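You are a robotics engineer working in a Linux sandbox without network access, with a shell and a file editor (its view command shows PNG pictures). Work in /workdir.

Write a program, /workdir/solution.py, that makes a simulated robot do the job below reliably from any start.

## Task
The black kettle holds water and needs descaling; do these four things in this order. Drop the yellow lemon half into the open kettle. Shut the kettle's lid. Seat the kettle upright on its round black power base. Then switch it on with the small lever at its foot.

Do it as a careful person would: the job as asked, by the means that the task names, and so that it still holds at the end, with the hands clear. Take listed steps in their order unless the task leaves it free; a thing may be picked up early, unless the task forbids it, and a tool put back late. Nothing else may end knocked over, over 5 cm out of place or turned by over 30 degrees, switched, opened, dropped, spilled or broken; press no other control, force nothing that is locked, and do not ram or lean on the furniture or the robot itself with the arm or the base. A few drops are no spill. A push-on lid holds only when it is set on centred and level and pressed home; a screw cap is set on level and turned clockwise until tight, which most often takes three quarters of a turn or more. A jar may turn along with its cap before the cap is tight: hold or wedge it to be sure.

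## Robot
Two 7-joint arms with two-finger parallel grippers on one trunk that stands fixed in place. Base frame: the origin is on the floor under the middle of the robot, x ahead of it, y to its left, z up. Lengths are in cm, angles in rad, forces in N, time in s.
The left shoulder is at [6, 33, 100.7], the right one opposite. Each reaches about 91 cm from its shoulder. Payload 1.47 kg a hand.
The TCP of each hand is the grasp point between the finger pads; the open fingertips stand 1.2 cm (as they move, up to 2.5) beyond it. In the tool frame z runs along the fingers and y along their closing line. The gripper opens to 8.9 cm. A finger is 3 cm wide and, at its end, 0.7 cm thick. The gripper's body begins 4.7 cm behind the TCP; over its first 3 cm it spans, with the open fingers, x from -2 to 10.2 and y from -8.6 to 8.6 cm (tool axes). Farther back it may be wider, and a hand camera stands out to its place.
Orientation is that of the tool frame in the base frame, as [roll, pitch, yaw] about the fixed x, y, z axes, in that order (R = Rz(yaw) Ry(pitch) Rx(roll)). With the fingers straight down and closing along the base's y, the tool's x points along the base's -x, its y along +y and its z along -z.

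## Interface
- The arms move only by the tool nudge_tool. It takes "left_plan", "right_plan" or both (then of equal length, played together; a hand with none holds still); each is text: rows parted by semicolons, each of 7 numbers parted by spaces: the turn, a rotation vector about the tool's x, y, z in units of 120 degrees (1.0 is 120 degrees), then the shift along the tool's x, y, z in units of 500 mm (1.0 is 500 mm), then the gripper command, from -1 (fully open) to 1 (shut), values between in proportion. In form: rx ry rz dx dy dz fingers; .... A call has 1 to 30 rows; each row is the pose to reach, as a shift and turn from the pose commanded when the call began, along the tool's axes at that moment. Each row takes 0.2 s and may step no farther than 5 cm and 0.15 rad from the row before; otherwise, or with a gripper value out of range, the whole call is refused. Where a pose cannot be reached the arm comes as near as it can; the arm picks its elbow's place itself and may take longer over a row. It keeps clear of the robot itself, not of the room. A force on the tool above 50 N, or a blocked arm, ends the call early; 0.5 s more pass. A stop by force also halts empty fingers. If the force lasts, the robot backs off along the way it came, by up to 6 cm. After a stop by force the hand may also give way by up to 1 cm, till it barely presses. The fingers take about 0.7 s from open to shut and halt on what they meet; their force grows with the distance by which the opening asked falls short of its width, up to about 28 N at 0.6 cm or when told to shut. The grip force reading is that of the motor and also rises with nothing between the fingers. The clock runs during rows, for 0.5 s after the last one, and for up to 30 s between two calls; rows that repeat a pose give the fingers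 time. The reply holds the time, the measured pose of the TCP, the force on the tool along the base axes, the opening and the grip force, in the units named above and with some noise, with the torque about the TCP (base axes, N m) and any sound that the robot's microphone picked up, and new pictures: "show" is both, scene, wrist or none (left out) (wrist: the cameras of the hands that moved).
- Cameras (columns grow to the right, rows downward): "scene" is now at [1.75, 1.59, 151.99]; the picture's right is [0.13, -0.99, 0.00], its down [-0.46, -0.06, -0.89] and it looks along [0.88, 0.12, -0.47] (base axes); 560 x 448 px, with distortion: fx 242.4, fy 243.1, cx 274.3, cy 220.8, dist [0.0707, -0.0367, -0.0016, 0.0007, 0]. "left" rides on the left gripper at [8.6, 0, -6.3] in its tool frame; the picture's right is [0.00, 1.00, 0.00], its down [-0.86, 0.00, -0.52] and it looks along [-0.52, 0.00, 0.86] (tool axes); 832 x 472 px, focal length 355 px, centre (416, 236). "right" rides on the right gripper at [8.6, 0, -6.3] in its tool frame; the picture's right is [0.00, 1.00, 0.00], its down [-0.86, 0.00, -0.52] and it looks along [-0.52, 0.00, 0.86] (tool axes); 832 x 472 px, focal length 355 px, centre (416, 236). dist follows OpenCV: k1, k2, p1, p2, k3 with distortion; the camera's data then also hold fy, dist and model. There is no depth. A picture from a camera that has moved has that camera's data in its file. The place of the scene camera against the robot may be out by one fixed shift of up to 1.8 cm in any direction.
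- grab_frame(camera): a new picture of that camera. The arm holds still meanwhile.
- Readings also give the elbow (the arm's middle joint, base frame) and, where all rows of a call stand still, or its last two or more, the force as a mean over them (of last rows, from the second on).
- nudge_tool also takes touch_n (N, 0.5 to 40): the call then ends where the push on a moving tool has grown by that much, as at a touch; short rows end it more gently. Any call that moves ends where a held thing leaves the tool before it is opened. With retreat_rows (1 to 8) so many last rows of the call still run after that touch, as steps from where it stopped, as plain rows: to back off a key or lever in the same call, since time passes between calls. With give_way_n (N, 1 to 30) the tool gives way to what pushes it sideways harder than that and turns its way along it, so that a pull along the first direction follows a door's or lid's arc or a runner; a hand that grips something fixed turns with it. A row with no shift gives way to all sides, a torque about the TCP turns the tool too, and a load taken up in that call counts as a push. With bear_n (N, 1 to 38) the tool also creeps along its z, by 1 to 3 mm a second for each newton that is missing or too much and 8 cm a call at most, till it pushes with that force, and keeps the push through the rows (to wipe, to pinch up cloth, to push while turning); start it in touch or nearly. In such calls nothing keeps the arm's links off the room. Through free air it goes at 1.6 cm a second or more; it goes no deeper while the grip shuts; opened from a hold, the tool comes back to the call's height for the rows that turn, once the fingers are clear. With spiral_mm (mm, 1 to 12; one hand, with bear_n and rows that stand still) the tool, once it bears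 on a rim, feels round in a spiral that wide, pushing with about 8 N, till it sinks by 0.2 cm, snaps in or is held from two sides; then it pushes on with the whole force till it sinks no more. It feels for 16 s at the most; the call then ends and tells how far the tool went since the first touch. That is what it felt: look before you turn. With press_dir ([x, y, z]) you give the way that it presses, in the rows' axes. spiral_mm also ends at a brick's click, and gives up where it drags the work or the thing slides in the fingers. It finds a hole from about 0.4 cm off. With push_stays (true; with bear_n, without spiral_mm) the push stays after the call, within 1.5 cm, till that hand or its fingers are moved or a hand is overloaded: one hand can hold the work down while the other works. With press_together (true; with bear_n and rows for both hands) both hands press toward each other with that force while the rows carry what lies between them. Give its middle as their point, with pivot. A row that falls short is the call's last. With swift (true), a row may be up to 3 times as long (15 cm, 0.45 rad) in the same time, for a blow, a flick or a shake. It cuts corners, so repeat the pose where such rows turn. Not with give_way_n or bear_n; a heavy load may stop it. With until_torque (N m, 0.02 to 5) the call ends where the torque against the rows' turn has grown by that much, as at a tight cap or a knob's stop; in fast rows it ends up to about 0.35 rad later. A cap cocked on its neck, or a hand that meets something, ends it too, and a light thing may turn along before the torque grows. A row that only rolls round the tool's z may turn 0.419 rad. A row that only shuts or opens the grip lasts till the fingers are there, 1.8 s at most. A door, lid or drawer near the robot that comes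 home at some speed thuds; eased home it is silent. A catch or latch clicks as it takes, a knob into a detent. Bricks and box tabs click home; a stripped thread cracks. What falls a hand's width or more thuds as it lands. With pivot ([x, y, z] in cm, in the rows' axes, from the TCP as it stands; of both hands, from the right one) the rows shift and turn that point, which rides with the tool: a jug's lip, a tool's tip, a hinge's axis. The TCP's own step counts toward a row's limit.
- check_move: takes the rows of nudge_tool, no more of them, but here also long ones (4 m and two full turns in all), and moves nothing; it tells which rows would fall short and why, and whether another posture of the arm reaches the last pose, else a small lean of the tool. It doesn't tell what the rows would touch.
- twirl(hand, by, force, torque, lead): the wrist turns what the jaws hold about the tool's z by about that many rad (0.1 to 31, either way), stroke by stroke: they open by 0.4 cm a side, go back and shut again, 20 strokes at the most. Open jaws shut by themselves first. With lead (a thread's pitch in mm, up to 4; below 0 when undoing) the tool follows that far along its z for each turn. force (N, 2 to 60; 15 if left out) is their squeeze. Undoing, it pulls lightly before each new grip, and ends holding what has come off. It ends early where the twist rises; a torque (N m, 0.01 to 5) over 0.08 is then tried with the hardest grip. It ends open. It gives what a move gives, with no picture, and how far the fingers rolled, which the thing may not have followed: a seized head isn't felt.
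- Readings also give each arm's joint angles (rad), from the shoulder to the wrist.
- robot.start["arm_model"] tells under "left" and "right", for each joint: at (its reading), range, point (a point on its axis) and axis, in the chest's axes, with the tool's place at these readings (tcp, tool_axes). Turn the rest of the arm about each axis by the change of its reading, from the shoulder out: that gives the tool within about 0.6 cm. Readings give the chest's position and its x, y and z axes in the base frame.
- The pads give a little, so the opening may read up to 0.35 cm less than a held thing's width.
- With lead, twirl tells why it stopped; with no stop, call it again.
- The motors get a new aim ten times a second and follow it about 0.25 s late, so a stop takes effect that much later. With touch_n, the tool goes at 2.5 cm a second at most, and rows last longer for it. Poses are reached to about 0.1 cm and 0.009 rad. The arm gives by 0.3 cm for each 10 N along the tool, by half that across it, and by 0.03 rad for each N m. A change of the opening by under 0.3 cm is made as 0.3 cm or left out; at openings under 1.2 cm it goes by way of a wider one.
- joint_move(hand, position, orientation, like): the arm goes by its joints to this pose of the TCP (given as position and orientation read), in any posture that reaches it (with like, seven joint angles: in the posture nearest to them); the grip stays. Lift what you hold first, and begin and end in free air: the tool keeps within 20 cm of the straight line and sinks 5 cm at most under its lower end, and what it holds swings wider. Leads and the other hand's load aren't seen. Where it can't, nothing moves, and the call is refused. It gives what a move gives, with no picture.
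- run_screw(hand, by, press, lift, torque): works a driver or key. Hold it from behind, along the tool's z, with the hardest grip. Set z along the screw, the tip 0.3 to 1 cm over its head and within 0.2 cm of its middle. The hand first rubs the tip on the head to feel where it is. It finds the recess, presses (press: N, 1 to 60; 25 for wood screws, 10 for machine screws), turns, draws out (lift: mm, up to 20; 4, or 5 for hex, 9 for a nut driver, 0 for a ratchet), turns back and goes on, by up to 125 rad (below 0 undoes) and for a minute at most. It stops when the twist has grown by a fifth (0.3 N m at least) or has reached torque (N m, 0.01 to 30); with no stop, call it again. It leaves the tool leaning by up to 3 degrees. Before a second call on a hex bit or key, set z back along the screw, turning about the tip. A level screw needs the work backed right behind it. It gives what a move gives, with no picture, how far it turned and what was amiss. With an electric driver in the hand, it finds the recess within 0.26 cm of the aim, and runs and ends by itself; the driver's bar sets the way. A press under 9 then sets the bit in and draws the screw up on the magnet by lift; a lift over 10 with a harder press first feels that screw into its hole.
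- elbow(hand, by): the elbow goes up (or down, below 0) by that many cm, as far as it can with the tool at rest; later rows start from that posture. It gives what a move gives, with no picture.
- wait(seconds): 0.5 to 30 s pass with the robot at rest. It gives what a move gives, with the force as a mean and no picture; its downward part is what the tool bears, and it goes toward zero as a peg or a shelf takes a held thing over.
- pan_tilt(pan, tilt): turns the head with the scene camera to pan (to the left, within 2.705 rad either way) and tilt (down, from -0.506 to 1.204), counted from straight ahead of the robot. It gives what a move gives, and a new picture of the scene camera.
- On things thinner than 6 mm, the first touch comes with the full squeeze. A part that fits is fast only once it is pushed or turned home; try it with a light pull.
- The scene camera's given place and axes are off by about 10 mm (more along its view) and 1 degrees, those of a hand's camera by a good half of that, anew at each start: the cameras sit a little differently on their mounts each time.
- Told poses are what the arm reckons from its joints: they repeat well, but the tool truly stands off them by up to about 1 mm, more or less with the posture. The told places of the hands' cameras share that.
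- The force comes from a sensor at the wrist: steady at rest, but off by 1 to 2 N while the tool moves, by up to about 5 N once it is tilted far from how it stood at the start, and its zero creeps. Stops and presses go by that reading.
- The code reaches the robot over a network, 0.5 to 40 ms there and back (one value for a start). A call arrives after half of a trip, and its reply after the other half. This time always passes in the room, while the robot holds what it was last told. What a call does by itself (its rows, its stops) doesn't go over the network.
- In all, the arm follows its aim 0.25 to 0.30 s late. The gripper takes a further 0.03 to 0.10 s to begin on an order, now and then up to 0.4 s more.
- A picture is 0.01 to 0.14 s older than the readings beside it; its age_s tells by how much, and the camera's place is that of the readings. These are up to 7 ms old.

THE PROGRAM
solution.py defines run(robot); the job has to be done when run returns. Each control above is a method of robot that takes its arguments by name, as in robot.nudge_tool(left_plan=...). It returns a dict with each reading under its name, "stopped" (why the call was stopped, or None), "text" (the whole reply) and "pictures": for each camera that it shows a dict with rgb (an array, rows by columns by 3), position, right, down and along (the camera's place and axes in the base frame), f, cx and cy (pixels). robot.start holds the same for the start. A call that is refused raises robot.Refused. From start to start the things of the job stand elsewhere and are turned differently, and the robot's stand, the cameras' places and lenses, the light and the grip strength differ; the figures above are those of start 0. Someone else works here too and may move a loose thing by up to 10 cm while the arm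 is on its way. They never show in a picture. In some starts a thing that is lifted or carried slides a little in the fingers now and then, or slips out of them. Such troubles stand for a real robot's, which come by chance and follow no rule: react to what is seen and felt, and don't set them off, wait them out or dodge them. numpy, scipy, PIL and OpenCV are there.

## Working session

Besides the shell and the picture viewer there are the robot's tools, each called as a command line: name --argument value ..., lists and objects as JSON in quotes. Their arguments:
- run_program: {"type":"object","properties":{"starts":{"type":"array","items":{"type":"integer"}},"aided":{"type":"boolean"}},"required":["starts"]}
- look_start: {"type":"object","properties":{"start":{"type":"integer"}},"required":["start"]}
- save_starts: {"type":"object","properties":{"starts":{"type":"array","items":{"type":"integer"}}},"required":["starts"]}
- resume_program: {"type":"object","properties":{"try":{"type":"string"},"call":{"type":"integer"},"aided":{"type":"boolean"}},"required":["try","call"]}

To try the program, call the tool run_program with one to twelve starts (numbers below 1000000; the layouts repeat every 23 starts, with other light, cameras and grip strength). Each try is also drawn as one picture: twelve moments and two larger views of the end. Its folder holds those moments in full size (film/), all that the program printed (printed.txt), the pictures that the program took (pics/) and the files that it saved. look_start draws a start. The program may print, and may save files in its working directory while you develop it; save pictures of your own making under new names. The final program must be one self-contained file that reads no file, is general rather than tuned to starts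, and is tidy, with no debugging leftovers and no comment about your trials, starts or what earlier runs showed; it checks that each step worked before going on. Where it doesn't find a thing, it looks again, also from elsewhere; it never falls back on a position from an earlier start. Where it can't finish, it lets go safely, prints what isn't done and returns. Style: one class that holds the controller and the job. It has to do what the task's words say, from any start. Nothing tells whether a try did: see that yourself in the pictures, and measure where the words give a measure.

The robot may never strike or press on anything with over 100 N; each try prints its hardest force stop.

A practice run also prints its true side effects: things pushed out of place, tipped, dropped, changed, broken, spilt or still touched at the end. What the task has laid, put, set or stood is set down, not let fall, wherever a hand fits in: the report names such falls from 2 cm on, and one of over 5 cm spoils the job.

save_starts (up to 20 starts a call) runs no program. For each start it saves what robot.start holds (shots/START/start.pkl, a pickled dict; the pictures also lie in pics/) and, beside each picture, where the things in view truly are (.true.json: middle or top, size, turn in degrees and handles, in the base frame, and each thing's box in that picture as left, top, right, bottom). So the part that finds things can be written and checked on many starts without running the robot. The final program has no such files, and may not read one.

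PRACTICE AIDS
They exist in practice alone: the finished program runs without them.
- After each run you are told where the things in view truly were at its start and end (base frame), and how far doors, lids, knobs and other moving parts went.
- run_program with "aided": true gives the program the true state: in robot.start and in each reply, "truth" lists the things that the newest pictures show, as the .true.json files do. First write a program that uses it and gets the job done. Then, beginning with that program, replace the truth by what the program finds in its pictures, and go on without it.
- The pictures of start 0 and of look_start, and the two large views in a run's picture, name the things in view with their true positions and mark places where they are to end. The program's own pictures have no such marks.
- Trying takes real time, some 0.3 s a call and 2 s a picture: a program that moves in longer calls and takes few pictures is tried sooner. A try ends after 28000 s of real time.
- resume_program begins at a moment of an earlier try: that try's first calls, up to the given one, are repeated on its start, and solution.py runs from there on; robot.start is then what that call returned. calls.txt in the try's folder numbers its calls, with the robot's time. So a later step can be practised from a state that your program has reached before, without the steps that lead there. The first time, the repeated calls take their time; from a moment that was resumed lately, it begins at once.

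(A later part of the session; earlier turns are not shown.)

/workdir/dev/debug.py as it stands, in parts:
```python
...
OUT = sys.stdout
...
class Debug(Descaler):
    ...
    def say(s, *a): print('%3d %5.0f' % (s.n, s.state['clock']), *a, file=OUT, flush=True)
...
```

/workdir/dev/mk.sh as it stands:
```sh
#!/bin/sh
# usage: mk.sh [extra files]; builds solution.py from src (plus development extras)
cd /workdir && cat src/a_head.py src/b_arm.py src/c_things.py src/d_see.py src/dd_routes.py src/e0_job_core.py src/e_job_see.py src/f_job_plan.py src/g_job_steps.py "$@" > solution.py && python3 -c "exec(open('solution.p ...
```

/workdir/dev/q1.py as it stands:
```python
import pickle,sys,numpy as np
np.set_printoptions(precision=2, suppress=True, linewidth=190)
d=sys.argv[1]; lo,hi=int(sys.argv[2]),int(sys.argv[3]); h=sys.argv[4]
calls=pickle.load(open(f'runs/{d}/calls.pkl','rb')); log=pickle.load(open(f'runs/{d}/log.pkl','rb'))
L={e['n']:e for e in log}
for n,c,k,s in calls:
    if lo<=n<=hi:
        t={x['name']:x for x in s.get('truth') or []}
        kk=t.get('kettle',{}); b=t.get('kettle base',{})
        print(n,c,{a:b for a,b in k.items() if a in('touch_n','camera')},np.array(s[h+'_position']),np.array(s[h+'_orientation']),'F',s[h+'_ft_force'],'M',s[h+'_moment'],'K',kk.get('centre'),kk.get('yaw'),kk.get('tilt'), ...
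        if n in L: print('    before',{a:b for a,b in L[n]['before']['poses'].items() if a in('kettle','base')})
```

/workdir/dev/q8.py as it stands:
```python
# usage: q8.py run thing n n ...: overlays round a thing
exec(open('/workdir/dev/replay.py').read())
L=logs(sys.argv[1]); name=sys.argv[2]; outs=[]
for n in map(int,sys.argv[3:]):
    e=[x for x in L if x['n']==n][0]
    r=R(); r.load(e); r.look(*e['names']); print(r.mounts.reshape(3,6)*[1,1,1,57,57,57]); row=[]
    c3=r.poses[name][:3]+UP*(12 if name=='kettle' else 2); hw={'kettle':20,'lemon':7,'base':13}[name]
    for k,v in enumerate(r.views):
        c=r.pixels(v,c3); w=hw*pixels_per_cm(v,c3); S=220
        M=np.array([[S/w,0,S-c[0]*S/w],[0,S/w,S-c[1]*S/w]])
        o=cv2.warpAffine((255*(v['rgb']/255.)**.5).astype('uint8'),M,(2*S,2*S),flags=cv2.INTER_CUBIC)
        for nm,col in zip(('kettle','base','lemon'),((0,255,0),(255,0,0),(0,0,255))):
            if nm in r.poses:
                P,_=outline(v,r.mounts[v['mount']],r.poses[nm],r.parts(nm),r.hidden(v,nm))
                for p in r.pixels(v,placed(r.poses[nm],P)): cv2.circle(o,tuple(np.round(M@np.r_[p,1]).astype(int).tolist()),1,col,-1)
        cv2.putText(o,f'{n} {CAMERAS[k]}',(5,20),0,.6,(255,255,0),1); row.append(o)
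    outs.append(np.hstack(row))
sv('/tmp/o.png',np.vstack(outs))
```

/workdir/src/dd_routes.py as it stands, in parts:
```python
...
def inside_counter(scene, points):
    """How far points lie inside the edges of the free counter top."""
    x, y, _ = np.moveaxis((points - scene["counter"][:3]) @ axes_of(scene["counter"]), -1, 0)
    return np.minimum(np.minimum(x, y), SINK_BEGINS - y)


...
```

```bash
cd /workdir && for s in 92 94 95 96 97 98 99 100; do echo "--- $s"; grep -A2 -h "####" runs/032_start$s/trace.txt | grep -v "^--\|Next" | cut -c1-130 | grep "####\|look"; done; echo; cut -c1-150 runs/032_start97/trace.txt | sed -n 1,30p; grep -B12 -A3 "no way" runs/032_start99/trace.txt | cut -c1-220
```

```text
--- 92
 12    12 #### stale kettle [-6.25  6.86  0.    0.12  0.    0.  ]
 23    29 #### stale kettle [-5.07  3.34  0.    0.19  0.    0.  ]
 82    95 #### stale kettle [-3.51  3.78  0.   -0.19  0.    0.  ]
118   142 #### stale base [ 2.3   8.74  0.   -0.22  0.    0.  ]
--- 94
 52    57 #### stale kettle [4.68 4.42 0.   0.02 0.   0.  ]
 92   114 #### stale base [-0.36 -5.38  0.   -0.07  0.    0.  ]
--- 95
 12    12 #### stale kettle [ 4.58 -7.06  0.    0.19  0.    0.  ]
 26    39 #### stale kettle [ 6.01 -7.78  0.    0.13  0.    0.  ]
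 91   124 #### stale kettle [0.5  4.64 0.   0.22 0.   0.  ]
185   265 #### stale kettle [-0.91  7.98  0.    0.1   0.    0.  ]
--- 96
 57    66 #### stale kettle [-1.35 -0.75  0.   -0.12  0.    0.  ]
 76    95 #### stale kettle [-7.42  5.83  0.   -0.05  0.    0.  ]
--- 97
 56    56 #### stale kettle [-0.73  1.49  0.   -0.01  0.    0.  ]
 80    89 #### stale kettle [ 6.89 -0.15  0.    0.08  0.    0.  ]
--- 98
 59    62 #### stale kettle [ 3.66 -4.75  0.    0.    0.    0.  ]
 93   113 #### stale base [0.72 2.64 0.   0.13 0.   0.  ]
--- 99
 54    57 #### stale kettle [4.53 5.   0.   0.06 0.   0.  ]
140   189 #### stale base [ 1.26  0.93  0.   -0.21  0.    0.  ]
--- 100
 53    55 #### stale kettle [ 1.95 -0.88  0.   -0.02  0.    0.  ]
 74    81 #### stale kettle [ 3.49 -9.25  0.    0.1   0.    0.  ]

 12    11 look  K82/52(-0.1 0.5 z0.0 y0 t0.0/0) B78/24(0.1 0.3) C56[ 47.8  -24.87  90.99   0.  ] K83(-0.1 0.4 z0.0 y0 t0.0/0) B78(-0.0 0.3) C56/56[ 47
 12    11 lid 0.84
>>>>>>>>> Next: drop the lemon into the kettle.
 12    11 == approach take_route left 0.4 [0.57 0.56 0.42 0.64 0.09 0.55]
 19    21 look  K84(-0.1 0.2 z-0.0 y-0 t0.0/0) B78(0.2 0.4) L84T0/0(-0.1 -0.1)
 23    23 look  K84(-0.0 0.1 z-0.0 y-0 t0.0/0) B80(0.2 0.1) L85T0/0(0.0 -0.0)
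 25    29 grip 3.7 5.17 [-0.5, 0.1, -0.1] [0.07, -0.07, -0.04]
 27    32 == approach drop_route left 5.2 [0.36 0.26 0.82 0.9  0.83 1.  ]
 34    38 look  K86(-0.0 0.1 z-0.0 y-0 t0.0/0) B85(0.2 -0.0)
 38    42 look  K86(-0.0 0.1 z0.0 y-0 t0.0/0) B81(0.2 -0.0)
 42    44 look  K86(-0.0 0.1 z-0.0 y-1 t0.0/0) B82(0.2 -0.0)
 43    46 heard: thud
 47    48 look  K85(-0.0 -0.0 z0.0 y-0 t0.0/0) B78(0.2 -0.0)
 47    48 inside True
 56    56 look  K84(-0.0 0.0 z0.0 y-0 t0.0/0) B79(0.1 -0.0)
 56    56 lid 0.85
 56    56 #### stale kettle [-0.73  1.49  0.   -0.01  0.    0.  ]
>>>>>>>>> Next: shut the lid.
 56    56 == approach lid_route right 0.8 [0.4  0.44 0.67 0.83 0.05 0.05]
 64    71 look  K79(0.1 -0.0 z0.0 y0 t0.0/0) B87(-0.1 -0.0)
 68    73 look  K76(0.2 -0.0 z-0.0 y1 t0.0/0) B85(-0.1 -0.0)
 69    78 heard: click
 80    89 look  K85(0.0 -0.0 z0.0 y-1 t0.0/0) B79(0.1 -0.1)
 80    89 lid 0.12
 80    89 #### stale kettle [ 6.89 -0.15  0.    0.08  0.    0.  ]
>>>>>>>>> Next: seat the kettle on its base.
 80    89 == approach seat_route(None,) right 1.4 [0.05 0.66 0.41 0.69 0.74 0.6 ]
 89   101 look  K15/54MISS B83(0.0 -0.0)
>>>>>>>>> Setback: the kettle is lost from sight.
 99   113 look  K25/83(-0.0 -0.0 z0.0 y-1 t0.0/0) B79(0.1 -0.0)
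 25    31 == approach drop_route left 3.5 [0.49 0.05 0.69 0.03 0.79 0.32]
 30    33 look  K83(0.3 0.1 z-0.0 y-0 t0.0/0) B89(0.1 0.1)
 34    36 look  K85(0.2 0.1 z-0.0 y0 t0.0/0) B89(0.1 0.1)
 38    40 look  K85(0.2 0.1 z0.0 y-0 t0.0/0) B83(0.1 0.2)
 39    42 heard: thud
 43    44 look  K85(0.1 0.1 z-0.0 y-0 t0.0/0) B83(0.1 0.2)
 43    44 inside True
 54    57 look  K85(0.1 0.1 z-0.0 y0 t0.0/0) B89(0.1 0.1)
 54    57 lid 0.92
 54    57 #### stale kettle [4.53 5.   0.   0.06 0.   0.  ]
>>>>>>>>> Next: shut the lid.
 54    57 == approach shift_routerim_hold() right 16.4 [0.04 0.02 0.71 0.79 0.   0.48]
>>>>>>>>> Setback: the right arm finds no way.
 75    90 look  K28/86(0.1 0.1 z0.0 y0 t0.0/0) B89(0.1 0.1)
 75    90 lid 0.92
>>>>>>>>> Next: shut the lid.
```

```bash
cd /workdir && cat > dev/faults3.py <<'EOF'


class Both(Faulty):
    staled = 0
    def take_lemon(s):
        if s.staled < 1:
            s.staled += 1
            for _ in range(30):
                a = s.luck.uniform(-np.pi, np.pi); d = s.luck.uniform(1.5, 10) * np.r_[np.cos(a), np.sin(a), 0, 0, 0, 0]
                p = s.poses['lemon'] + d
                if inside_counter(s.poses, p[:3]) > 3 and all(np.linalg.norm(p[:2] - s.poses[o][:2]) > 13 for o in ('kettle', 'base')):
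                    s.poses['lemon'] = p; s.say('#### stale lemon', d); break
        super().take_lemon()
def run(robot):
    global OUT; OUT = open('trace.txt', 'w')
    job = Both(robot); job.luck = np.random.default_rng(int(1000 * abs(robot.start['left_position'][2])))
    try: job.run()
    except SystemExit: pass
EOF
dev/mk.sh dev/debug.py dev/faults.py dev/faults3.py
```

```text
1583 solution.py
```

run_program --starts '[47,101,102,103,115,117,119,120]' --aided true

```text
start 47: the program ran to its end; ended at 391 s after 294 calls; force stops 0; side effects: none; picture: runs/033_start47/film.png
truly, at the start (base frame, cm): lemon half middle [88.7, 30.8, 93.0], turned -8.0 degrees; kettle middle [49.2, 14.5, 100.8], turned -116.0 degrees; kettle lid middle [48.3, 12.5, 116.6], turned to 81.8 degrees (shut 0.0, open 82.0); kettle base top [79.3, -13.0, 92.7], turned -170.0 degrees; kettle switch middle [39.4, 16.6, 93.2], turned to 0.0 degrees (shut 0.0, open 14.0)
truly, at the end (base frame, cm): kettle middle [76.9, -15.4, 102.4], turned -134.0 degrees; kettle lid middle [78.9, -13.4, 112.5], turned to -0.0 degrees (shut 0.0, open 82.0); kettle switch middle [68.5, -10.4, 93.9], turned to 14.0 degrees (shut 0.0, open 14.0); kettle base plug middle [80.2, -24.0, 108.0], turned -135.0 degrees
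truly, parts that move: kettle lid turns from 0 (shut) to 82 (open) degrees: 81.8 at the start, -0 to 81.8 on the way, -0 at the end; kettle switch turns from 0 (shut) to 14 (open) degrees: 0 at the start, 0 to 14 on the way, 14 at the end; top sink unit drawer slides from 0 (shut) to 475 (open) mm: 0 at the start, 0 to 0 on the way, 0 at the end; second sink unit drawer slides from 0 (shut) to 475 (open) mm: 0 at the start, 0 to 0 on the way, 0 at the end; tap lever turns from 0 (shut) to 40 (open) degrees: -0 at the start, -0 to -0 on the way, -0 at the end
Setback: the lemon has been moved.
Setback: stopped in row 6 (right hand): the force on the tool changed by as much as was asked; the commanded pose now lies on the row's line, as far along as the tool got.
Setback: stopped in row 7 (right hand): the force on the tool changed by as much as was asked; the commanded pose now lies on the row's line, as far along as the tool got.
Done.

start 101: the program ran to its end; ended at 307 s after 236 calls; force stops 0; side effects: none; picture: runs/033_start101/film.png
truly, at the start (base frame, cm): lemon half middle [56.9, 17.2, 93.0], turned -55.0 degrees; kettle middle [78.9, -19.3, 100.8], turned -66.0 degrees; kettle lid middle [79.8, -21.2, 116.6], turned to 81.8 degrees (shut 0.0, open 82.0); kettle base top [86.2, 9.0, 92.7], turned 176.0 degrees; kettle switch middle [71.0, -25.4, 93.2], turned to 0.0 degrees (shut 0.0, open 14.0)
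truly, at the end (base frame, cm): kettle middle [85.7, 6.2, 102.4], turned -100.0 degrees; kettle lid middle [86.3, 9.0, 112.5], turned to -0.0 degrees (shut 0.0, open 82.0); kettle switch middle [75.9, 5.6, 93.9], turned to 14.0 degrees (shut 0.0, open 14.0); sponge middle [64.8, 33.0, 92.6]
truly, parts that move: kettle lid turns from 0 (shut) to 82 (open) degrees: 81.8 at the start, -0 to 81.8 on the way, -0 at the end; kettle switch turns from 0 (shut) to 14 (open) degrees: 0 at the start, 0 to 14 on the way, 14 at the end; top sink unit drawer slides from 0 (shut) to 475 (open) mm: 0 at the start, 0 to 0 on the way, 0 at the end; second sink unit drawer slides from 0 (shut) to 475 (open) mm: 0 at the start, 0 to 0 on the way, 0 at the end
Setback: the lemon has been moved.
Setback: stopped in row 6 (right hand): the force on the tool changed by as much as was asked; the commanded pose now lies on the row's line, as far along as the tool got.
Done.

start 102: the program ran to its end; ended at 740 s after 598 calls; force stops 0; side effects: none; picture: runs/033_start102/film.png
truly, at the start (base frame, cm): lemon half middle [93.7, 21.4, 93.0], turned -3.0 degrees; kettle middle [64.5, 8.5, 100.8], turned -137.0 degrees; kettle lid middle [63.0, 7.0, 116.6], turned to 81.8 degrees (shut 0.0, open 82.0); kettle base top [90.2, -20.8, 92.7], turned 60.0 degrees; kettle switch middle [56.2, 13.9, 93.2], turned to 0.0 degrees (shut 0.0, open 14.0)
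truly, at the end (base frame, cm): kettle middle [63.0, -8.7, 100.8], turned -94.0 degrees; kettle lid middle [63.3, -6.0, 110.9], turned to -0.0 degrees (shut 0.0, open 82.0); kettle base top [91.3, -23.2, 92.7], turned 81.0 degrees; kettle switch middle [53.2, -10.4, 93.2], turned to 0.0 degrees (shut 0.0, open 14.0)
truly, parts that move: kettle lid turns from 0 (shut) to 82 (open) degrees: 81.8 at the start, -0 to 81.9 on the way, -0 at the end; kettle switch turns from 0 (shut) to 14 (open) degrees: 0 at the start, 0 to 0 on the way, 0 at the end; top sink unit drawer slides from 0 (shut) to 475 (open) mm: 0 at the start, 0 to 0 on the way, 0 at the end; second sink unit drawer slides from 0 (shut) to 475 (open) mm: 0 at the start, 0 to 0 on the way, 0 at the end
Setback: the lemon has been moved.
Setback: stopped in row 4 (right hand): the force on the tool changed by as much as was asked; the commanded pose now lies on the row's line, as far along as the tool got.
Setback: no place for the kettle helps the hands.
Setback: no place for the kettle helps the hands.
Setback: no place for the kettle helps the hands.
Setback: no place for the kettle helps the hands.
Setback: no place for the kettle helps the hands.
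Setback: no place for the kettle helps the hands.
Setback: no place for the kettle helps the hands.
Setback: no place for the kettle helps the hands.

start 103: the program ran to its end; ended at 366 s after 313 calls; force stops 0; side effects: none; picture: runs/033_start103/film.png
truly, at the start (base frame, cm): lemon half middle [69.4, 8.3, 93.0], turned 90.0 degrees; kettle middle [59.3, -10.3, 100.8], turned 96.0 degrees; kettle lid middle [59.0, -8.1, 116.6], turned to 81.8 degrees (shut 0.0, open 82.0); kettle switch middle [68.6, -6.9, 93.2], turned to 0.0 degrees (shut 0.0, open 14.0)
truly, at the end (base frame, cm): kettle middle [78.5, -11.2, 102.4], turned 148.0 degrees; kettle lid middle [80.9, -12.7, 112.5], turned to -0.0 degrees (shut 0.0, open 82.0); kettle switch middle [81.5, -1.8, 93.9], turned to 14.0 degrees (shut 0.0, open 14.0); sponge middle [64.8, 38.0, 92.6]
truly, parts that move: kettle lid turns from 0 (shut) to 82 (open) degrees: 81.8 at the start, -0 to 81.8 on the way, -0 at the end; kettle switch turns from 0 (shut) to 14 (open) degrees: 0 at the start, 0 to 14 on the way, 14 at the end; top sink unit drawer slides from 0 (shut) to 475 (open) mm: 0 at the start, 0 to 0 on the way, 0 at the end; second sink unit drawer slides from 0 (shut) to 475 (open) mm: 0 at the start, 0 to 0 on the way, 0 at the end; third sink unit drawer slides from 0 (shut) to 475 (open) mm: 0 at the start, 0 to 0 on the way, 0 at the end
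Setback: the lemon has been moved.
Setback: stopped in row 3 (right hand): the force on the tool changed by as much as was asked; the commanded pose now lies on the row's line, as far along as the tool got.
Setback: stopped in row 12 (right hand): the force on the tool changed by as much as was asked; the commanded pose now lies on the row's line, as far along as the tool got.
Done.

start 115: the program ran to its end; ended at 312 s after 260 calls; force stops 0; side effects: none; picture: runs/033_start115/film.png
truly, at the start (base frame, cm): lemon half middle [60.2, 29.9, 93.0], turned -132.0 degrees; kettle middle [72.2, -10.4, 100.8], turned -179.0 degrees; kettle lid middle [70.0, -10.5, 116.6], turned to 81.8 degrees (shut 0.0, open 82.0); kettle base top [84.7, 5.9, 92.7], turned -82.0 degrees; kettle switch middle [69.5, -0.8, 93.2], turned to 0.0 degrees (shut 0.0, open 14.0)
truly, at the end (base frame, cm): kettle middle [81.9, 7.1, 102.4], turned 157.0 degrees; kettle lid middle [84.4, 6.0, 112.5], turned to -0.0 degrees (shut 0.0, open 82.0); kettle switch middle [83.4, 16.8, 93.9], turned to 14.0 degrees (shut 0.0, open 14.0); sponge middle [59.8, 43.0, 92.6]
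truly, parts that move: kettle lid turns from 0 (shut) to 82 (open) degrees: 81.8 at the start, -0 to 81.8 on the way, -0 at the end; kettle switch turns from 0 (shut) to 14 (open) degrees: 0 at the start, 0 to 14 on the way, 14 at the end; top sink unit drawer slides from 0 (shut) to 475 (open) mm: 0 at the start, 0 to 0 on the way, 0 at the end; second sink unit drawer slides from 0 (shut) to 475 (open) mm: 0 at the start, 0 to 0 on the way, 0 at the end
Setback: the lemon has been moved.
Setback: stopped in row 4 (left hand): the force on the tool changed by as much as was asked; the commanded pose now lies on the row's line, as far along as the tool got.
Done.

start 117: the program ran to its end; ended at 200 s after 167 calls; force stops 0; side effects: none; picture: runs/033_start117/film.png
truly, at the start (base frame, cm): lemon half middle [57.4, 25.4, 93.0], turned 171.0 degrees; kettle middle [58.5, 7.2, 100.8], turned -94.0 degrees; kettle lid middle [58.4, 5.1, 116.6], turned to 81.8 degrees (shut 0.0, open 82.0); kettle base top [79.2, -0.8, 92.7], turned 92.0 degrees; kettle switch middle [48.7, 5.6, 93.2], turned to 0.0 degrees (shut 0.0, open 14.0)
truly, at the end (base frame, cm): kettle middle [78.7, -3.9, 102.4], turned -100.0 degrees; kettle lid middle [79.2, -1.1, 112.5], turned to -0.0 degrees (shut 0.0, open 82.0); kettle switch middle [68.9, -4.6, 93.9], turned to 14.0 degrees (shut 0.0, open 14.0); sponge middle [59.8, 43.0, 92.6]
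truly, parts that move: kettle lid turns from 0 (shut) to 82 (open) degrees: 81.8 at the start, -0 to 81.8 on the way, -0 at the end; kettle switch turns from 0 (shut) to 14 (open) degrees: 0 at the start, 0 to 14 on the way, 14 at the end; top sink unit drawer slides from 0 (shut) to 475 (open) mm: 0 at the start, 0 to 0 on the way, 0 at the end; second sink unit drawer slides from 0 (shut) to 475 (open) mm: 0 at the start, 0 to 0 on the way, 0 at the end
Setback: the lemon has been moved.
Done.

start 119: the program ran to its end; ended at 336 s after 260 calls; force stops 0; side effects: none; picture: runs/033_start119/film.png
truly, at the start (base frame, cm): lemon half middle [73.2, 9.8, 93.0], turned 54.0 degrees; kettle middle [64.0, -13.4, 100.8], turned -130.0 degrees; kettle lid middle [62.6, -15.1, 116.6], turned to 81.8 degrees (shut 0.0, open 82.0); kettle base top [94.5, 19.7, 92.7], turned -174.0 degrees; kettle switch middle [55.0, -9.1, 93.2], turned to 0.0 degrees (shut 0.0, open 14.0)
truly, at the end (base frame, cm): kettle middle [92.7, 17.6, 102.4], turned -132.0 degrees; kettle lid middle [94.6, 19.6, 112.5], turned to -0.0 degrees (shut 0.0, open 82.0); kettle switch middle [84.1, 22.2, 93.8], turned to 14.0 degrees (shut 0.0, open 14.0); sponge middle [59.8, 38.0, 92.6]
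truly, parts that move: kettle lid turns from 0 (shut) to 82 (open) degrees: 81.8 at the start, -0 to 81.8 on the way, -0 at the end; kettle switch turns from 0 (shut) to 14 (open) degrees: 0 at the start, 0 to 14 on the way, 14 at the end; top sink unit drawer slides from 0 (shut) to 475 (open) mm: 0 at the start, 0 to 0 on the way, 0 at the end; second sink unit drawer slides from 0 (shut) to 475 (open) mm: 0 at the start, 0 to 0 on the way, 0 at the end; third sink unit drawer slides from 0 (shut) to 475 (open) mm: 0 at the start, 0 to 0 on the way, 0 at the end
Setback: the lemon has been moved.
Setback: stopped in row 7 (left hand): the force on the tool changed by as much as was asked; the commanded pose now lies on the row's line, as far along as the tool got.
Done.

start 120: the program ran to its end; ended at 303 s after 236 calls; force stops 0; side effects: none; picture: runs/033_start120/film.png
truly, at the start (base frame, cm): lemon half middle [71.3, 42.4, 93.0], turned -127.0 degrees; kettle middle [57.7, -12.1, 100.8], turned 89.0 degrees; kettle lid middle [57.7, -9.9, 116.6], turned to 81.8 degrees (shut 0.0, open 82.0); kettle base top [84.7, 0.9, 92.7], turned -101.0 degrees; kettle switch middle [67.4, -9.9, 93.2], turned to 0.0 degrees (shut 0.0, open 14.0)
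truly, at the end (base frame, cm): kettle middle [82.1, 2.0, 102.4], turned 153.0 degrees; kettle lid middle [84.6, 0.7, 112.5], turned to -0.0 degrees (shut 0.0, open 82.0); kettle switch middle [84.3, 11.6, 93.9], turned to 14.0 degrees (shut 0.0, open 14.0); sponge middle [59.8, 38.0, 92.6]
truly, parts that move: kettle lid turns from 0 (shut) to 82 (open) degrees: 81.8 at the start, -0 to 81.8 on the way, -0 at the end; kettle switch turns from 0 (shut) to 14 (open) degrees: 0 at the start, 0 to 14 on the way, 14 at the end; top sink unit drawer slides from 0 (shut) to 475 (open) mm: 0 at the start, 0 to 0 on the way, 0 at the end; tap lever turns from 0 (shut) to 40 (open) degrees: -0 at the start, -0 to -0 on the way, -0 at the end; second sink unit drawer slides from 0 (shut) to 475 (open) mm: 0 at the start, 0 to 0 on the way, 0 at the end
Setback: the lemon has been moved.
Setback: stopped in row 9 (right hand): the force on the tool changed by as much as was asked; the commanded pose now lies on the row's line, as far along as the tool got.
Done.
```

```bash
cd /workdir && cut -c1-170 runs/033_start102/trace.txt | sed -n 20,80p
```

```text
 81   107 lid 0.92
>>>>>>>>> Next: drop the lemon into the kettle.
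 81   107 == approach take_route left 5.4 [0.57 0.35 1.   0.67 0.73 0.7 ]
 88   116 look  K86(0.0 0.0 z-0.0 y0 t0.0/0) B81(0.2 -0.1) L77T0/0(-0.1 -0.0)
 92   119 look  K84(0.0 0.0 z0.0 y-0 t0.0/0) B84(0.2 -0.1) L73T0/0(-0.1 0.1)
 94   125 grip 3.7 5.29 [0.3, -0.1, 1.5] [-0.08, 0.1, -0.07]
 96   129 == approach drop_route left 0.5 [0.37 0.38 0.24 0.   0.24 0.85]
103   134 look  K85(0.0 0.1 z-0.0 y0 t0.0/0) B83(0.2 -0.1)
107   136 look  K85(0.0 0.1 z-0.0 y0 t0.0/0) B82(0.1 -0.1)
111   140 look  K86(0.1 0.1 z-0.0 y-0 t0.0/0) B87(0.2 -0.1)
112   141 heard: thud
116   143 look  K85(0.2 0.1 z-0.0 y-0 t0.0/0) B86(0.2 -0.1)
116   143 inside True
125   151 look  K87(0.1 0.0 z-0.0 y-0 t0.0/0) B81(0.2 -0.1)
125   151 lid 0.91
>>>>>>>>> Next: shut the lid.
125   151 == approach lid_route right 0.6 [0.52 0.44 0.4  0.93 0.19 0.36]
131   160 look  K87(0.1 0.1 z0.0 y-0 t0.0/0) B86(0.1 -0.1)
135   162 look  K87(0.2 0.0 z0.0 y-0 t0.0/0) B84(0.1 -0.0)
136   166 heard: click
145   175 look  K83(0.1 0.1 z0.0 y0 t0.0/0) B81(0.2 -0.0)
145   175 lid 0.07
>>>>>>>>> Next: seat the kettle on its base.
145   175 == approach seat_route(None,) right 1.1 [0.86 0.4  0.36 0.38 0.31 0.52]
156   188 look  K81(0.1 0.0 z0.0 y0 t0.0/0) B78(0.1 0.1)
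160   190 look  K80(0.0 0.0 z-0.0 y0 t0.0/0) B80(0.1 0.1)
162   196 grip 0.0 4.79 [-0.4, -1.9, 0.2] [-1.18, -0.02, -0.07]
167   201 look  K79(0.2 0.1 z0.0 y0 t0.9/1) B79(0.0 0.0)
171   209 look  K74(0.4 -0.1 z0.1 y-0 t0.8/1) B72(-0.0 0.0)
171   209 #### fault [ 1.    1.    1.   -0.42 -0.42 -0.42  1.    1.    1.    1.    1.    1.  ]
172   212 STOP stopped in row 4 (right hand): the force on the tool changed by as much as was asked; the  [-0.1, 0.1, 0.2] [-0.7, 1.1, -8.8]
175   212 look  K47/65(0.9 -2.3 z-0.9 y3 t8.5/13) BMISS
176   217 STOP stopped in row 6 (right hand): the force on the tool changed by as much as was asked; the  [0.3, 0.4, 0.2] [-0.6, 0.6, -14.3]
179   217 look  K70(1.2 -1.6 z-1.3 y1 t5.4/7) BMISS
184   221 look  K70(0.8 -0.2 z-0.1 y1 t3.8/2) BMISS
188   223 look  K67(0.4 -0.1 z0.1 y1 t1.9/0) BMISS
192   235 look  K77(0.2 0.2 z0.0 y1 t0.9/1) B80(0.0 0.1)
193   242 STOP stopped in row 30 (right hand): the force on the tool changed by as much as was asked; the [0.1, 0.4, 0.2] [0.6, 0.4, -10.5]
>>>>>>>>> Setback: stopped in row 4 (right hand): the force on the tool changed by as much as was asked; the commanded pose now lies on the row's line, as far along as th
214   268 look  K83(0.1 0.1 z0.0 y1 t0.0/0) B81(0.2 -0.0)
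214   268 lid 0.07
>>>>>>>>> Next: seat the kettle on its base.
214   268 == approach seat_route(None,) right 1.1 [0.69 0.42 0.75 0.37 0.48 0.91]
225   284 look  K79(0.1 0.0 z0.0 y1 t0.0/0) B77(0.1 0.1)
229   286 look  K81(0.1 -0.0 z-0.0 y1 t0.0/0) B78(0.1 0.1)
231   292 grip 0.0 4.82 [-0.9, -1.3, -0.4] [-1.19, -0.1, -0.03]
236   296 look  K79(0.2 0.1 z0.0 y0 t1.0/1) B77(0.1 0.0)
240   305 look  K76(0.3 -0.3 z-0.0 y-0 t1.1/0) B75(0.0 -0.0)
244   313 look  K78(0.3 -0.0 z-0.1 y0 t0.7/1) BMISS
246   317 STOP stopped in row 10 (right hand): the force on the tool changed by as much as was asked; the [-0.2, -0.1, 0.1] [-1.5, -0.1, -7.9]
267   342 look  K24/56MISS B49/50(0.0 -0.0)
275   354 look  K22/80(2.6 -0.7 z0.7 y-2 t15.3/16) B77(1.5 0.3)
275   354 lid 0.12
>>>>>>>>> Next: seat the kettle on its base.
275   354 == approach seat_route(np.float64(-1.3273073188433282),) right 3.2 [0.75 0.33 0.65 0.56 0.56 0.32]
288   374 look  K79(2.6 -0.9 z0.9 y-2 t15.9/16) B52/20(-0.0 0.0)
292   376 look  K80(2.5 -0.8 z0.9 y-2 t15.5/16) B27/61(-0.0 0.0)
295   382 grip 0.0 4.32 [0.4, 0.0, -5.6] [-1.12, 0.88, -0.14]
300   388 look  K64(0.9 -0.1 z0.2 y-1 t3.9/5) BMISS
304   390 look  K72(0.5 -0.2 z0.1 y-0 t1.6/2) BMISS
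308   397 look  K71(0.4 -0.3 z0.1 y0 t1.3/1) BMISS
```

View /workdir/runs/033_start102/film.png

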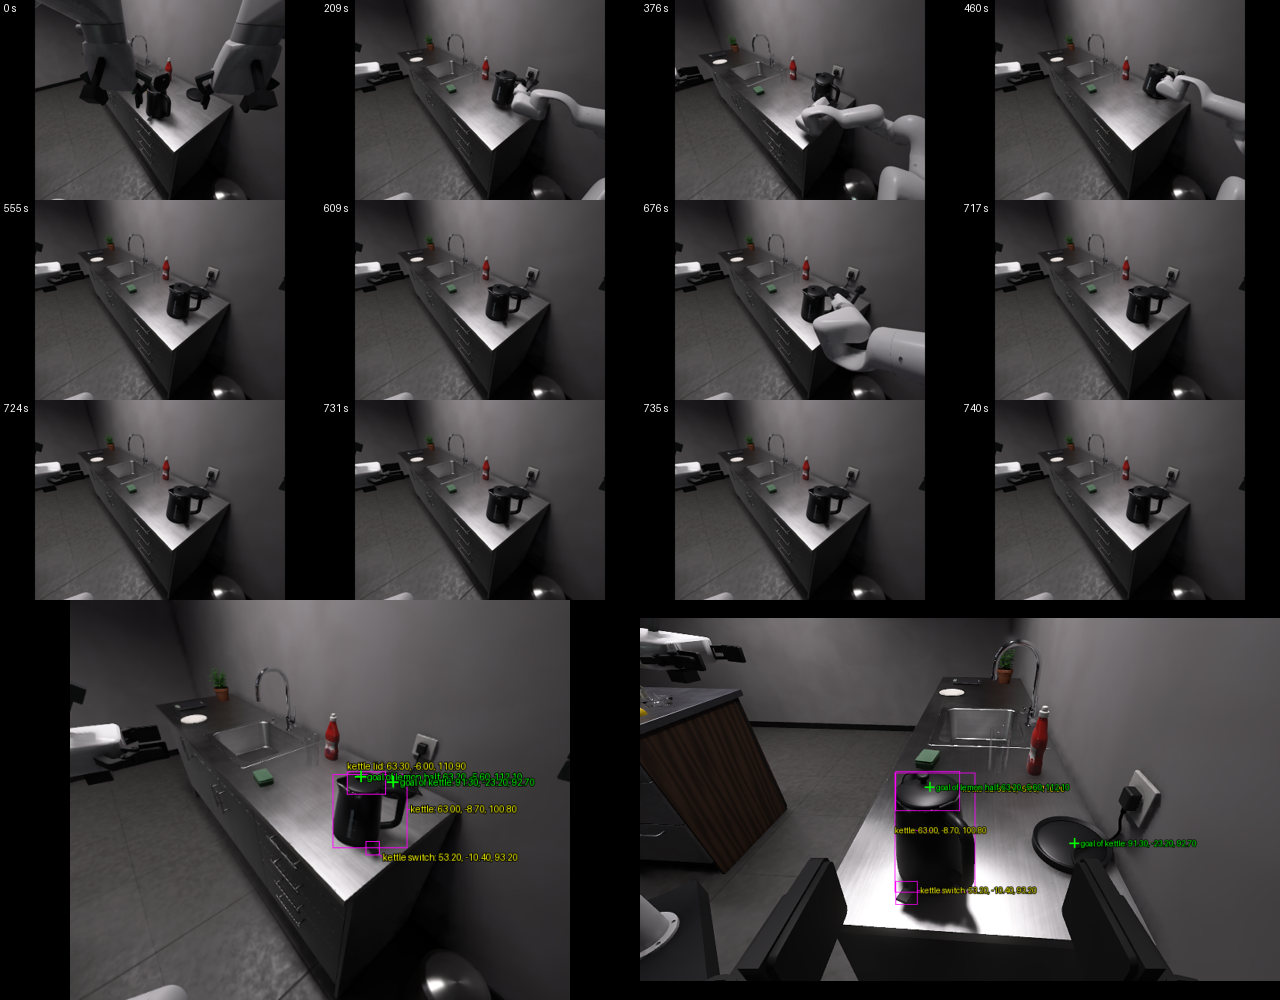

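```bash
cd /workdir && python3 dev/q1.py 033_start102 240 268 right | cut -c1-200 | grep -v "grab_frame {'camera': '\(scene\|left\)"; cut -c1-170 runs/033_start102/trace.txt | sed -n 80,125p;  python3 dev/q8.py 033_start102 base 229 244 275 >/dev/null
```

```text
240 grab_frame {'camera': 'right'} [ 72.52 -20.9  107.13] [-1.94 -1.   -1.63] F [-0.1, 0.4, -14.7] M [-1.56, 0.46, -0.03] K [75.3, -12.1, 105.0] -111.0 0 B [90.2, -20.8, 92.1]
    before {'kettle': array([76.47, -9.37, 95.15, -1.93, -0.01,  0.  ]), 'base': array([ 90.27, -20.75,  91.  ,  -0.57,   0.  ,   0.  ])}
241 nudge_tool {'touch_n': np.float64(7.5)} [ 82.88 -30.71 106.99] [-1.96 -0.98 -1.9 ] F [-0.2, 0.4, -14.2] M [-1.34, 0.88, -0.02] K [88.1, -23.0, 105.1] -128.0 1 B [90.2, -20.8, 92.1]
244 grab_frame {'camera': 'right'} [ 82.88 -30.71 106.99] [-1.96 -0.98 -1.9 ] F [-0.2, 0.4, -14.2] M [-1.34, 0.88, -0.02] K [88.1, -23.0, 105.1] -128.0 1 B [90.2, -20.8, 92.1]
    before {'kettle': array([ 90.24, -20.64,  95.28,  -2.23,   0.01,  -0.  ]), 'base': array([ 90.22, -20.82,  91.  ,  -0.58,  -0.  ,   0.  ])}
245 nudge_tool {'touch_n': np.float64(7.5)} [ 82.79 -30.83 106.03] [-1.95 -0.98 -1.91] F [-0.3, 0.6, -12.7] M [-1.24, 0.75, 0.03] K [87.9, -23.1, 104.0] -128.0 1 B [90.2, -20.8, 92.1]
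246 nudge_tool {'touch_n': np.float64(8.5)} [ 82.63 -30.75 105.25] [-1.94 -0.97 -1.92] F [-1.5, -0.1, -7.9] M [-1.02, 0.53, 0.08] K [87.6, -22.9, 103.5] -126.0 2 B [90.2, -20.8, 92.1]
247 nudge_tool {} [ 82.68 -30.76 105.22] [-1.94 -0.97 -1.92] F [-2.5, -1.0, -5.1] M [-0.95, 0.47, 0.11] K [87.7, -22.9, 103.5] -126.0 2 B [90.2, -20.8, 92.1]
248 nudge_tool {} [ 82.63 -30.78 105.12] [-1.93 -0.97 -1.93] F [-2.8, -1.5, -3.9] M [-0.96, 0.4, 0.1] K [87.6, -22.9, 103.4] -126.0 3 B [90.2, -20.8, 92.1]
249 nudge_tool {} [ 82.68 -30.81 105.07] [-1.93 -0.97 -1.93] F [-3.3, -2.1, -2.5] M [-0.91, 0.4, 0.11] K [87.6, -22.9, 103.4] -126.0 3 B [90.2, -20.8, 92.1]
250 nudge_tool {} [ 82.65 -30.48 105.36] [-1.92 -0.96 -1.93] F [1.3, 3.8, -2.6] M [-0.27, 0.02, -0.02] K [87.9, -22.1, 103.1] -127.0 4 B [90.2, -20.8, 92.1]
251 nudge_tool {} [ 83.05 -30.99 104.53] [-1.92 -0.95 -1.96] F [1.0, 3.2, -0.1] M [-0.18, 0.01, -0.01] K [87.8, -22.2, 103.1] -127.0 3 B [90.2, -20.8, 92.1]
252 nudge_tool {} [ 83.01 -30.99 104.73] [-1.9  -0.93 -1.96] F [3.4, 4.1, -3.7] M [-0.31, 0.08, -0.15] K [87.7, -22.2, 103.1] -128.0 4 B [90.2, -20.8, 92.1]
253 nudge_tool {} [ 77.41 -26.87 106.42] [-1.89 -0.92 -1.97] F [4.4, 2.3, -3.7] M [-0.21, 0.15, -0.11] K [86.3, -22.8, 103.6] -147.0 10 B [90.2, -20.8, 92.1]
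254 nudge_tool {} [ 73.6  -24.01 113.87] [-1.93 -0.95 -1.94] F [0.6, 0.1, -14.9] M [-0.79, 1.11, -0.04] K [81.2, -20.0, 109.1] -141.0 11 B [90.1, -20.8, 92.1]
255 nudge_tool {} [ 73.55 -23.74 114.35] [-1.89 -0.93 -1.98] F [-0.9, -0.1, -14.8] M [-0.82, 1.24, 0.0] K [81.2, -19.6, 109.9] -141.0 9 B [90.1, -20.8, 92.1]
256 joint_move {} [ 69.19 -25.57 106.44] [ 2.73 -1.11 -0.38] F [0.0, 0.4, -0.3] M [-0.08, -0.02, -0.04] K [77.0, -20.3, 102.0] -138.0 17 B [91.6, -20.5, 92.1]
257 joint_move {} [ 62.6  -30.76 102.28] [ 2.32 -0.53 -0.05] F [-0.1, -0.2, -0.2] M [-0.02, -0.02, 0.03] K [76.0, -20.0, 101.9] -138.0 16 B [91.7, -20.5, 92.1]
258 joint_move {} [ 55.87 -33.47 103.02] [ 2.46 -0.09 -0.03] F [0.1, 0.0, -0.1] M [-0.03, 0.01, -0.01] K [76.0, -20.0, 101.9] -138.0 16 B [91.7, -20.5, 92.1]
259 joint_move {} [ 52.1  -32.19 107.84] [2.82 0.   0.13] F [-0.2, 0.0, -0.1] M [-0.01, -0.03, 0.01] K [76.0, -20.0, 101.9] -138.0 16 B [91.7, -20.5, 92.1]
260 joint_move {} [ 46.97 -32.03 108.06] [-2.96 -0.06  0.3 ] F [-0.3, 0.4, -0.2] M [-0.05, -0.03, -0.01] K [76.0, -20.0, 101.9] -138.0 16 B None
261 joint_move {} [ 46.03 -31.48 115.71] [-2.63 -0.65  0.38] F [-0.2, 0.4, -0.2] M [-0.02, -0.01, -0.03] K [76.0, -20.0, 101.9] -138.0 16 B None
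262 joint_move {} [ 43.62 -36.91 129.92] [-3.03 -1.5   0.76] F [0.3, 0.1, -0.6] M [0.03, -0.01, 0.04] K [76.0, -20.0, 101.9] -138.0 16 B None
263 nudge_tool {} [ 43.63 -36.92 129.89] [-3.03 -1.5   0.75] F [0.2, 0.4, -0.1] M [-0.01, 0.03, 0.0] K [76.0, -20.0, 101.9] -138.0 16 B None
264 pan_tilt {} [ 43.63 -36.92 129.89] [-3.03 -1.5   0.75] F [0.4, 0.4, 0.0] M [-0.02, 0.04, 0.02] K [76.0, -20.0, 101.9] -138.0 16 B None
267 grab_frame {'camera': 'right'} [ 43.63 -36.92 129.89] [-3.03 -1.5   0.75] F [0.4, 0.4, 0.0] M [-0.02, 0.04, 0.02] K [76.0, -20.0, 101.9] -138.0 16 B None
    before {'kettle': array([ 90.35, -20.63,  93.45,  -2.23,   0.01,  -0.02]), 'base': array([ 90.22, -20.82,  91.  ,  -0.58,  -0.  ,   0.  ])}
268 joint_move {} [ 43.63 -36.92 129.89] [-3.03 -1.5   0.75] F [0.2, 0.3, -0.3] M [0.01, 0.02, 0.0] K [76.0, -20.0, 101.9] -138.0 16 B None
308   397 look  K71(0.4 -0.3 z0.1 y0 t1.3/1) BMISS
312   399 look  K75(0.1 -0.1 z0.0 y0 t0.4/1) BMISS
316   402 look  K75(0.2 0.1 z0.0 y-0 t0.9/2) BMISS
320   406 look  K65(0.7 -1.2 z-0.3 y-5 t2.0/4) BMISS
322   410 STOP stopped in row 11 (right hand): the force on the tool changed by as much as was asked; the [-0.3, 0.6, 0.3] [1.0, -0.9, -7.9]
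340   433 look  K79(0.2 0.2 z0.0 y-1 t2.8/5) B79(-0.2 -2.6)
340   433 lid 0.02
>>>>>>>>> Next: seat the kettle on its base.
340   433 == approach shift_routehandle_hold() right 2.8 [0.71 0.69 0.6  0.57 0.   0.76]
351   447 look  K81(-0.0 0.5 z0.2 y-1 t3.9/5) B77(-0.2 -2.4)
355   449 look  K79(-0.2 0.6 z0.2 y-1 t4.5/5) B69(-0.4 -2.5)
358   456 grip 0.0 4.43 [-0.3, 0.8, -2.6] [-1.12, 0.52, 0.01]
363   460 look  K70(0.3 0.4 z0.4 y-1 t2.6/5) BMISS
367   462 look  K73(0.3 -0.0 z0.1 y-2 t0.5/2) BMISS
371   471 look  K78(0.3 0.1 z0.1 y-0 t1.2/2) B74(-0.1 0.1)
373   477 STOP stopped in row 13 (right hand): the force on the tool changed by as much as was asked; the [-0.4, 0.5, 0.7] [0.5, 0.9, -9.5]
392   502 look  K83(0.1 0.0 z0.0 y-0 t0.0/0) B76(0.0 -0.1)
392   502 lid 0.16
>>>>>>>>> Next: seat the kettle on its base.
392   502 == approach shift_routehandle_hold() right 0.7 [0.53 0.97 0.52 0.51 0.64 0.56]
401   515 look  K79(0.0 -0.0 z0.0 y0 t0.0/0) B74(0.0 -0.0)
405   517 look  K80(0.0 -0.0 z-0.0 y-0 t0.0/0) B74(0.0 -0.0)
407   523 grip 0.0 4.75 [0.7, -2.3, -0.7] [-1.11, 0.4, 0.04]
412   526 look  K78(0.4 0.4 z0.2 y-0 t2.8/4) B72(-0.1 0.0)
416   528 look  K79(0.2 -0.0 z-0.0 y-0 t1.2/1) B73(0.0 -0.0)
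420   530 look  K81(-0.0 -0.0 z0.0 y1 t0.7/1) B75(-0.0 0.0)
422   534 STOP stopped in row 13 (right hand): the force on the tool changed by as much as was asked; the [-0.1, 0.5, 0.8] [1.0, -0.3, -7.7]
438   555 look  K84(0.1 0.1 z0.0 y0 t0.0/0) B76(-0.0 -0.0)
438   555 lid 0.15
>>>>>>>>> Next: seat the kettle on its base.
438   555 == approach shift_routehandle_hold() right 0.7 [0.77 0.56 0.77 0.5  0.63 0.51]
447   569 look  K84(0.1 0.0 z0.0 y0 t0.0/0) B74(0.1 -0.0)
451   571 look  K81(0.1 0.0 z0.0 y0 t0.0/0) B75(0.0 0.1)
453   577 grip 0.0 4.75 [0.2, -2.2, -0.4] [-1.21, 0.15, -0.02]
458   581 look  K77(0.1 0.3 z0.1 y0 t1.6/2) B75(-0.0 0.0)
462   582 look  K79(0.2 -0.0 z-0.0 y0 t0.9/1) B74(0.0 0.0)
466   584 look  K76(-0.1 -0.1 z-0.2 y-0 t0.8/1) B75(0.0 0.0)
468   589 STOP stopped in row 13 (right hand): the force on the tool changed by as much as was asked; the [-0.2, 0.1, 0.9] [1.0, -0.2, -9.4]
485   609 look  K85(0.0 -0.0 z0.0 y0 t0.0/0) B75(0.0 -0.1)
485   609 lid 0.18
>>>>>>>>> Next: seat the kettle on its base.
485   609 == approach shift_routehandle_hold() right 0.9 [0.74 0.66 0.76 0.51 0.63 0.57]
495   623 look  K83(0.0 -0.0 z0.0 y1 t0.0/0) B73(0.1 0.0)
499   625 look  K82(0.0 -0.1 z-0.0 y0 t0.0/0) B72(0.1 0.1)
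501   631 grip 0.0 4.82 [0.7, -1.8, -0.2] [-1.32, 0.23, -0.13]
506   634 look  K74(0.3 0.2 z0.0 y-0 t1.9/2) B72(0.1 0.0)
```

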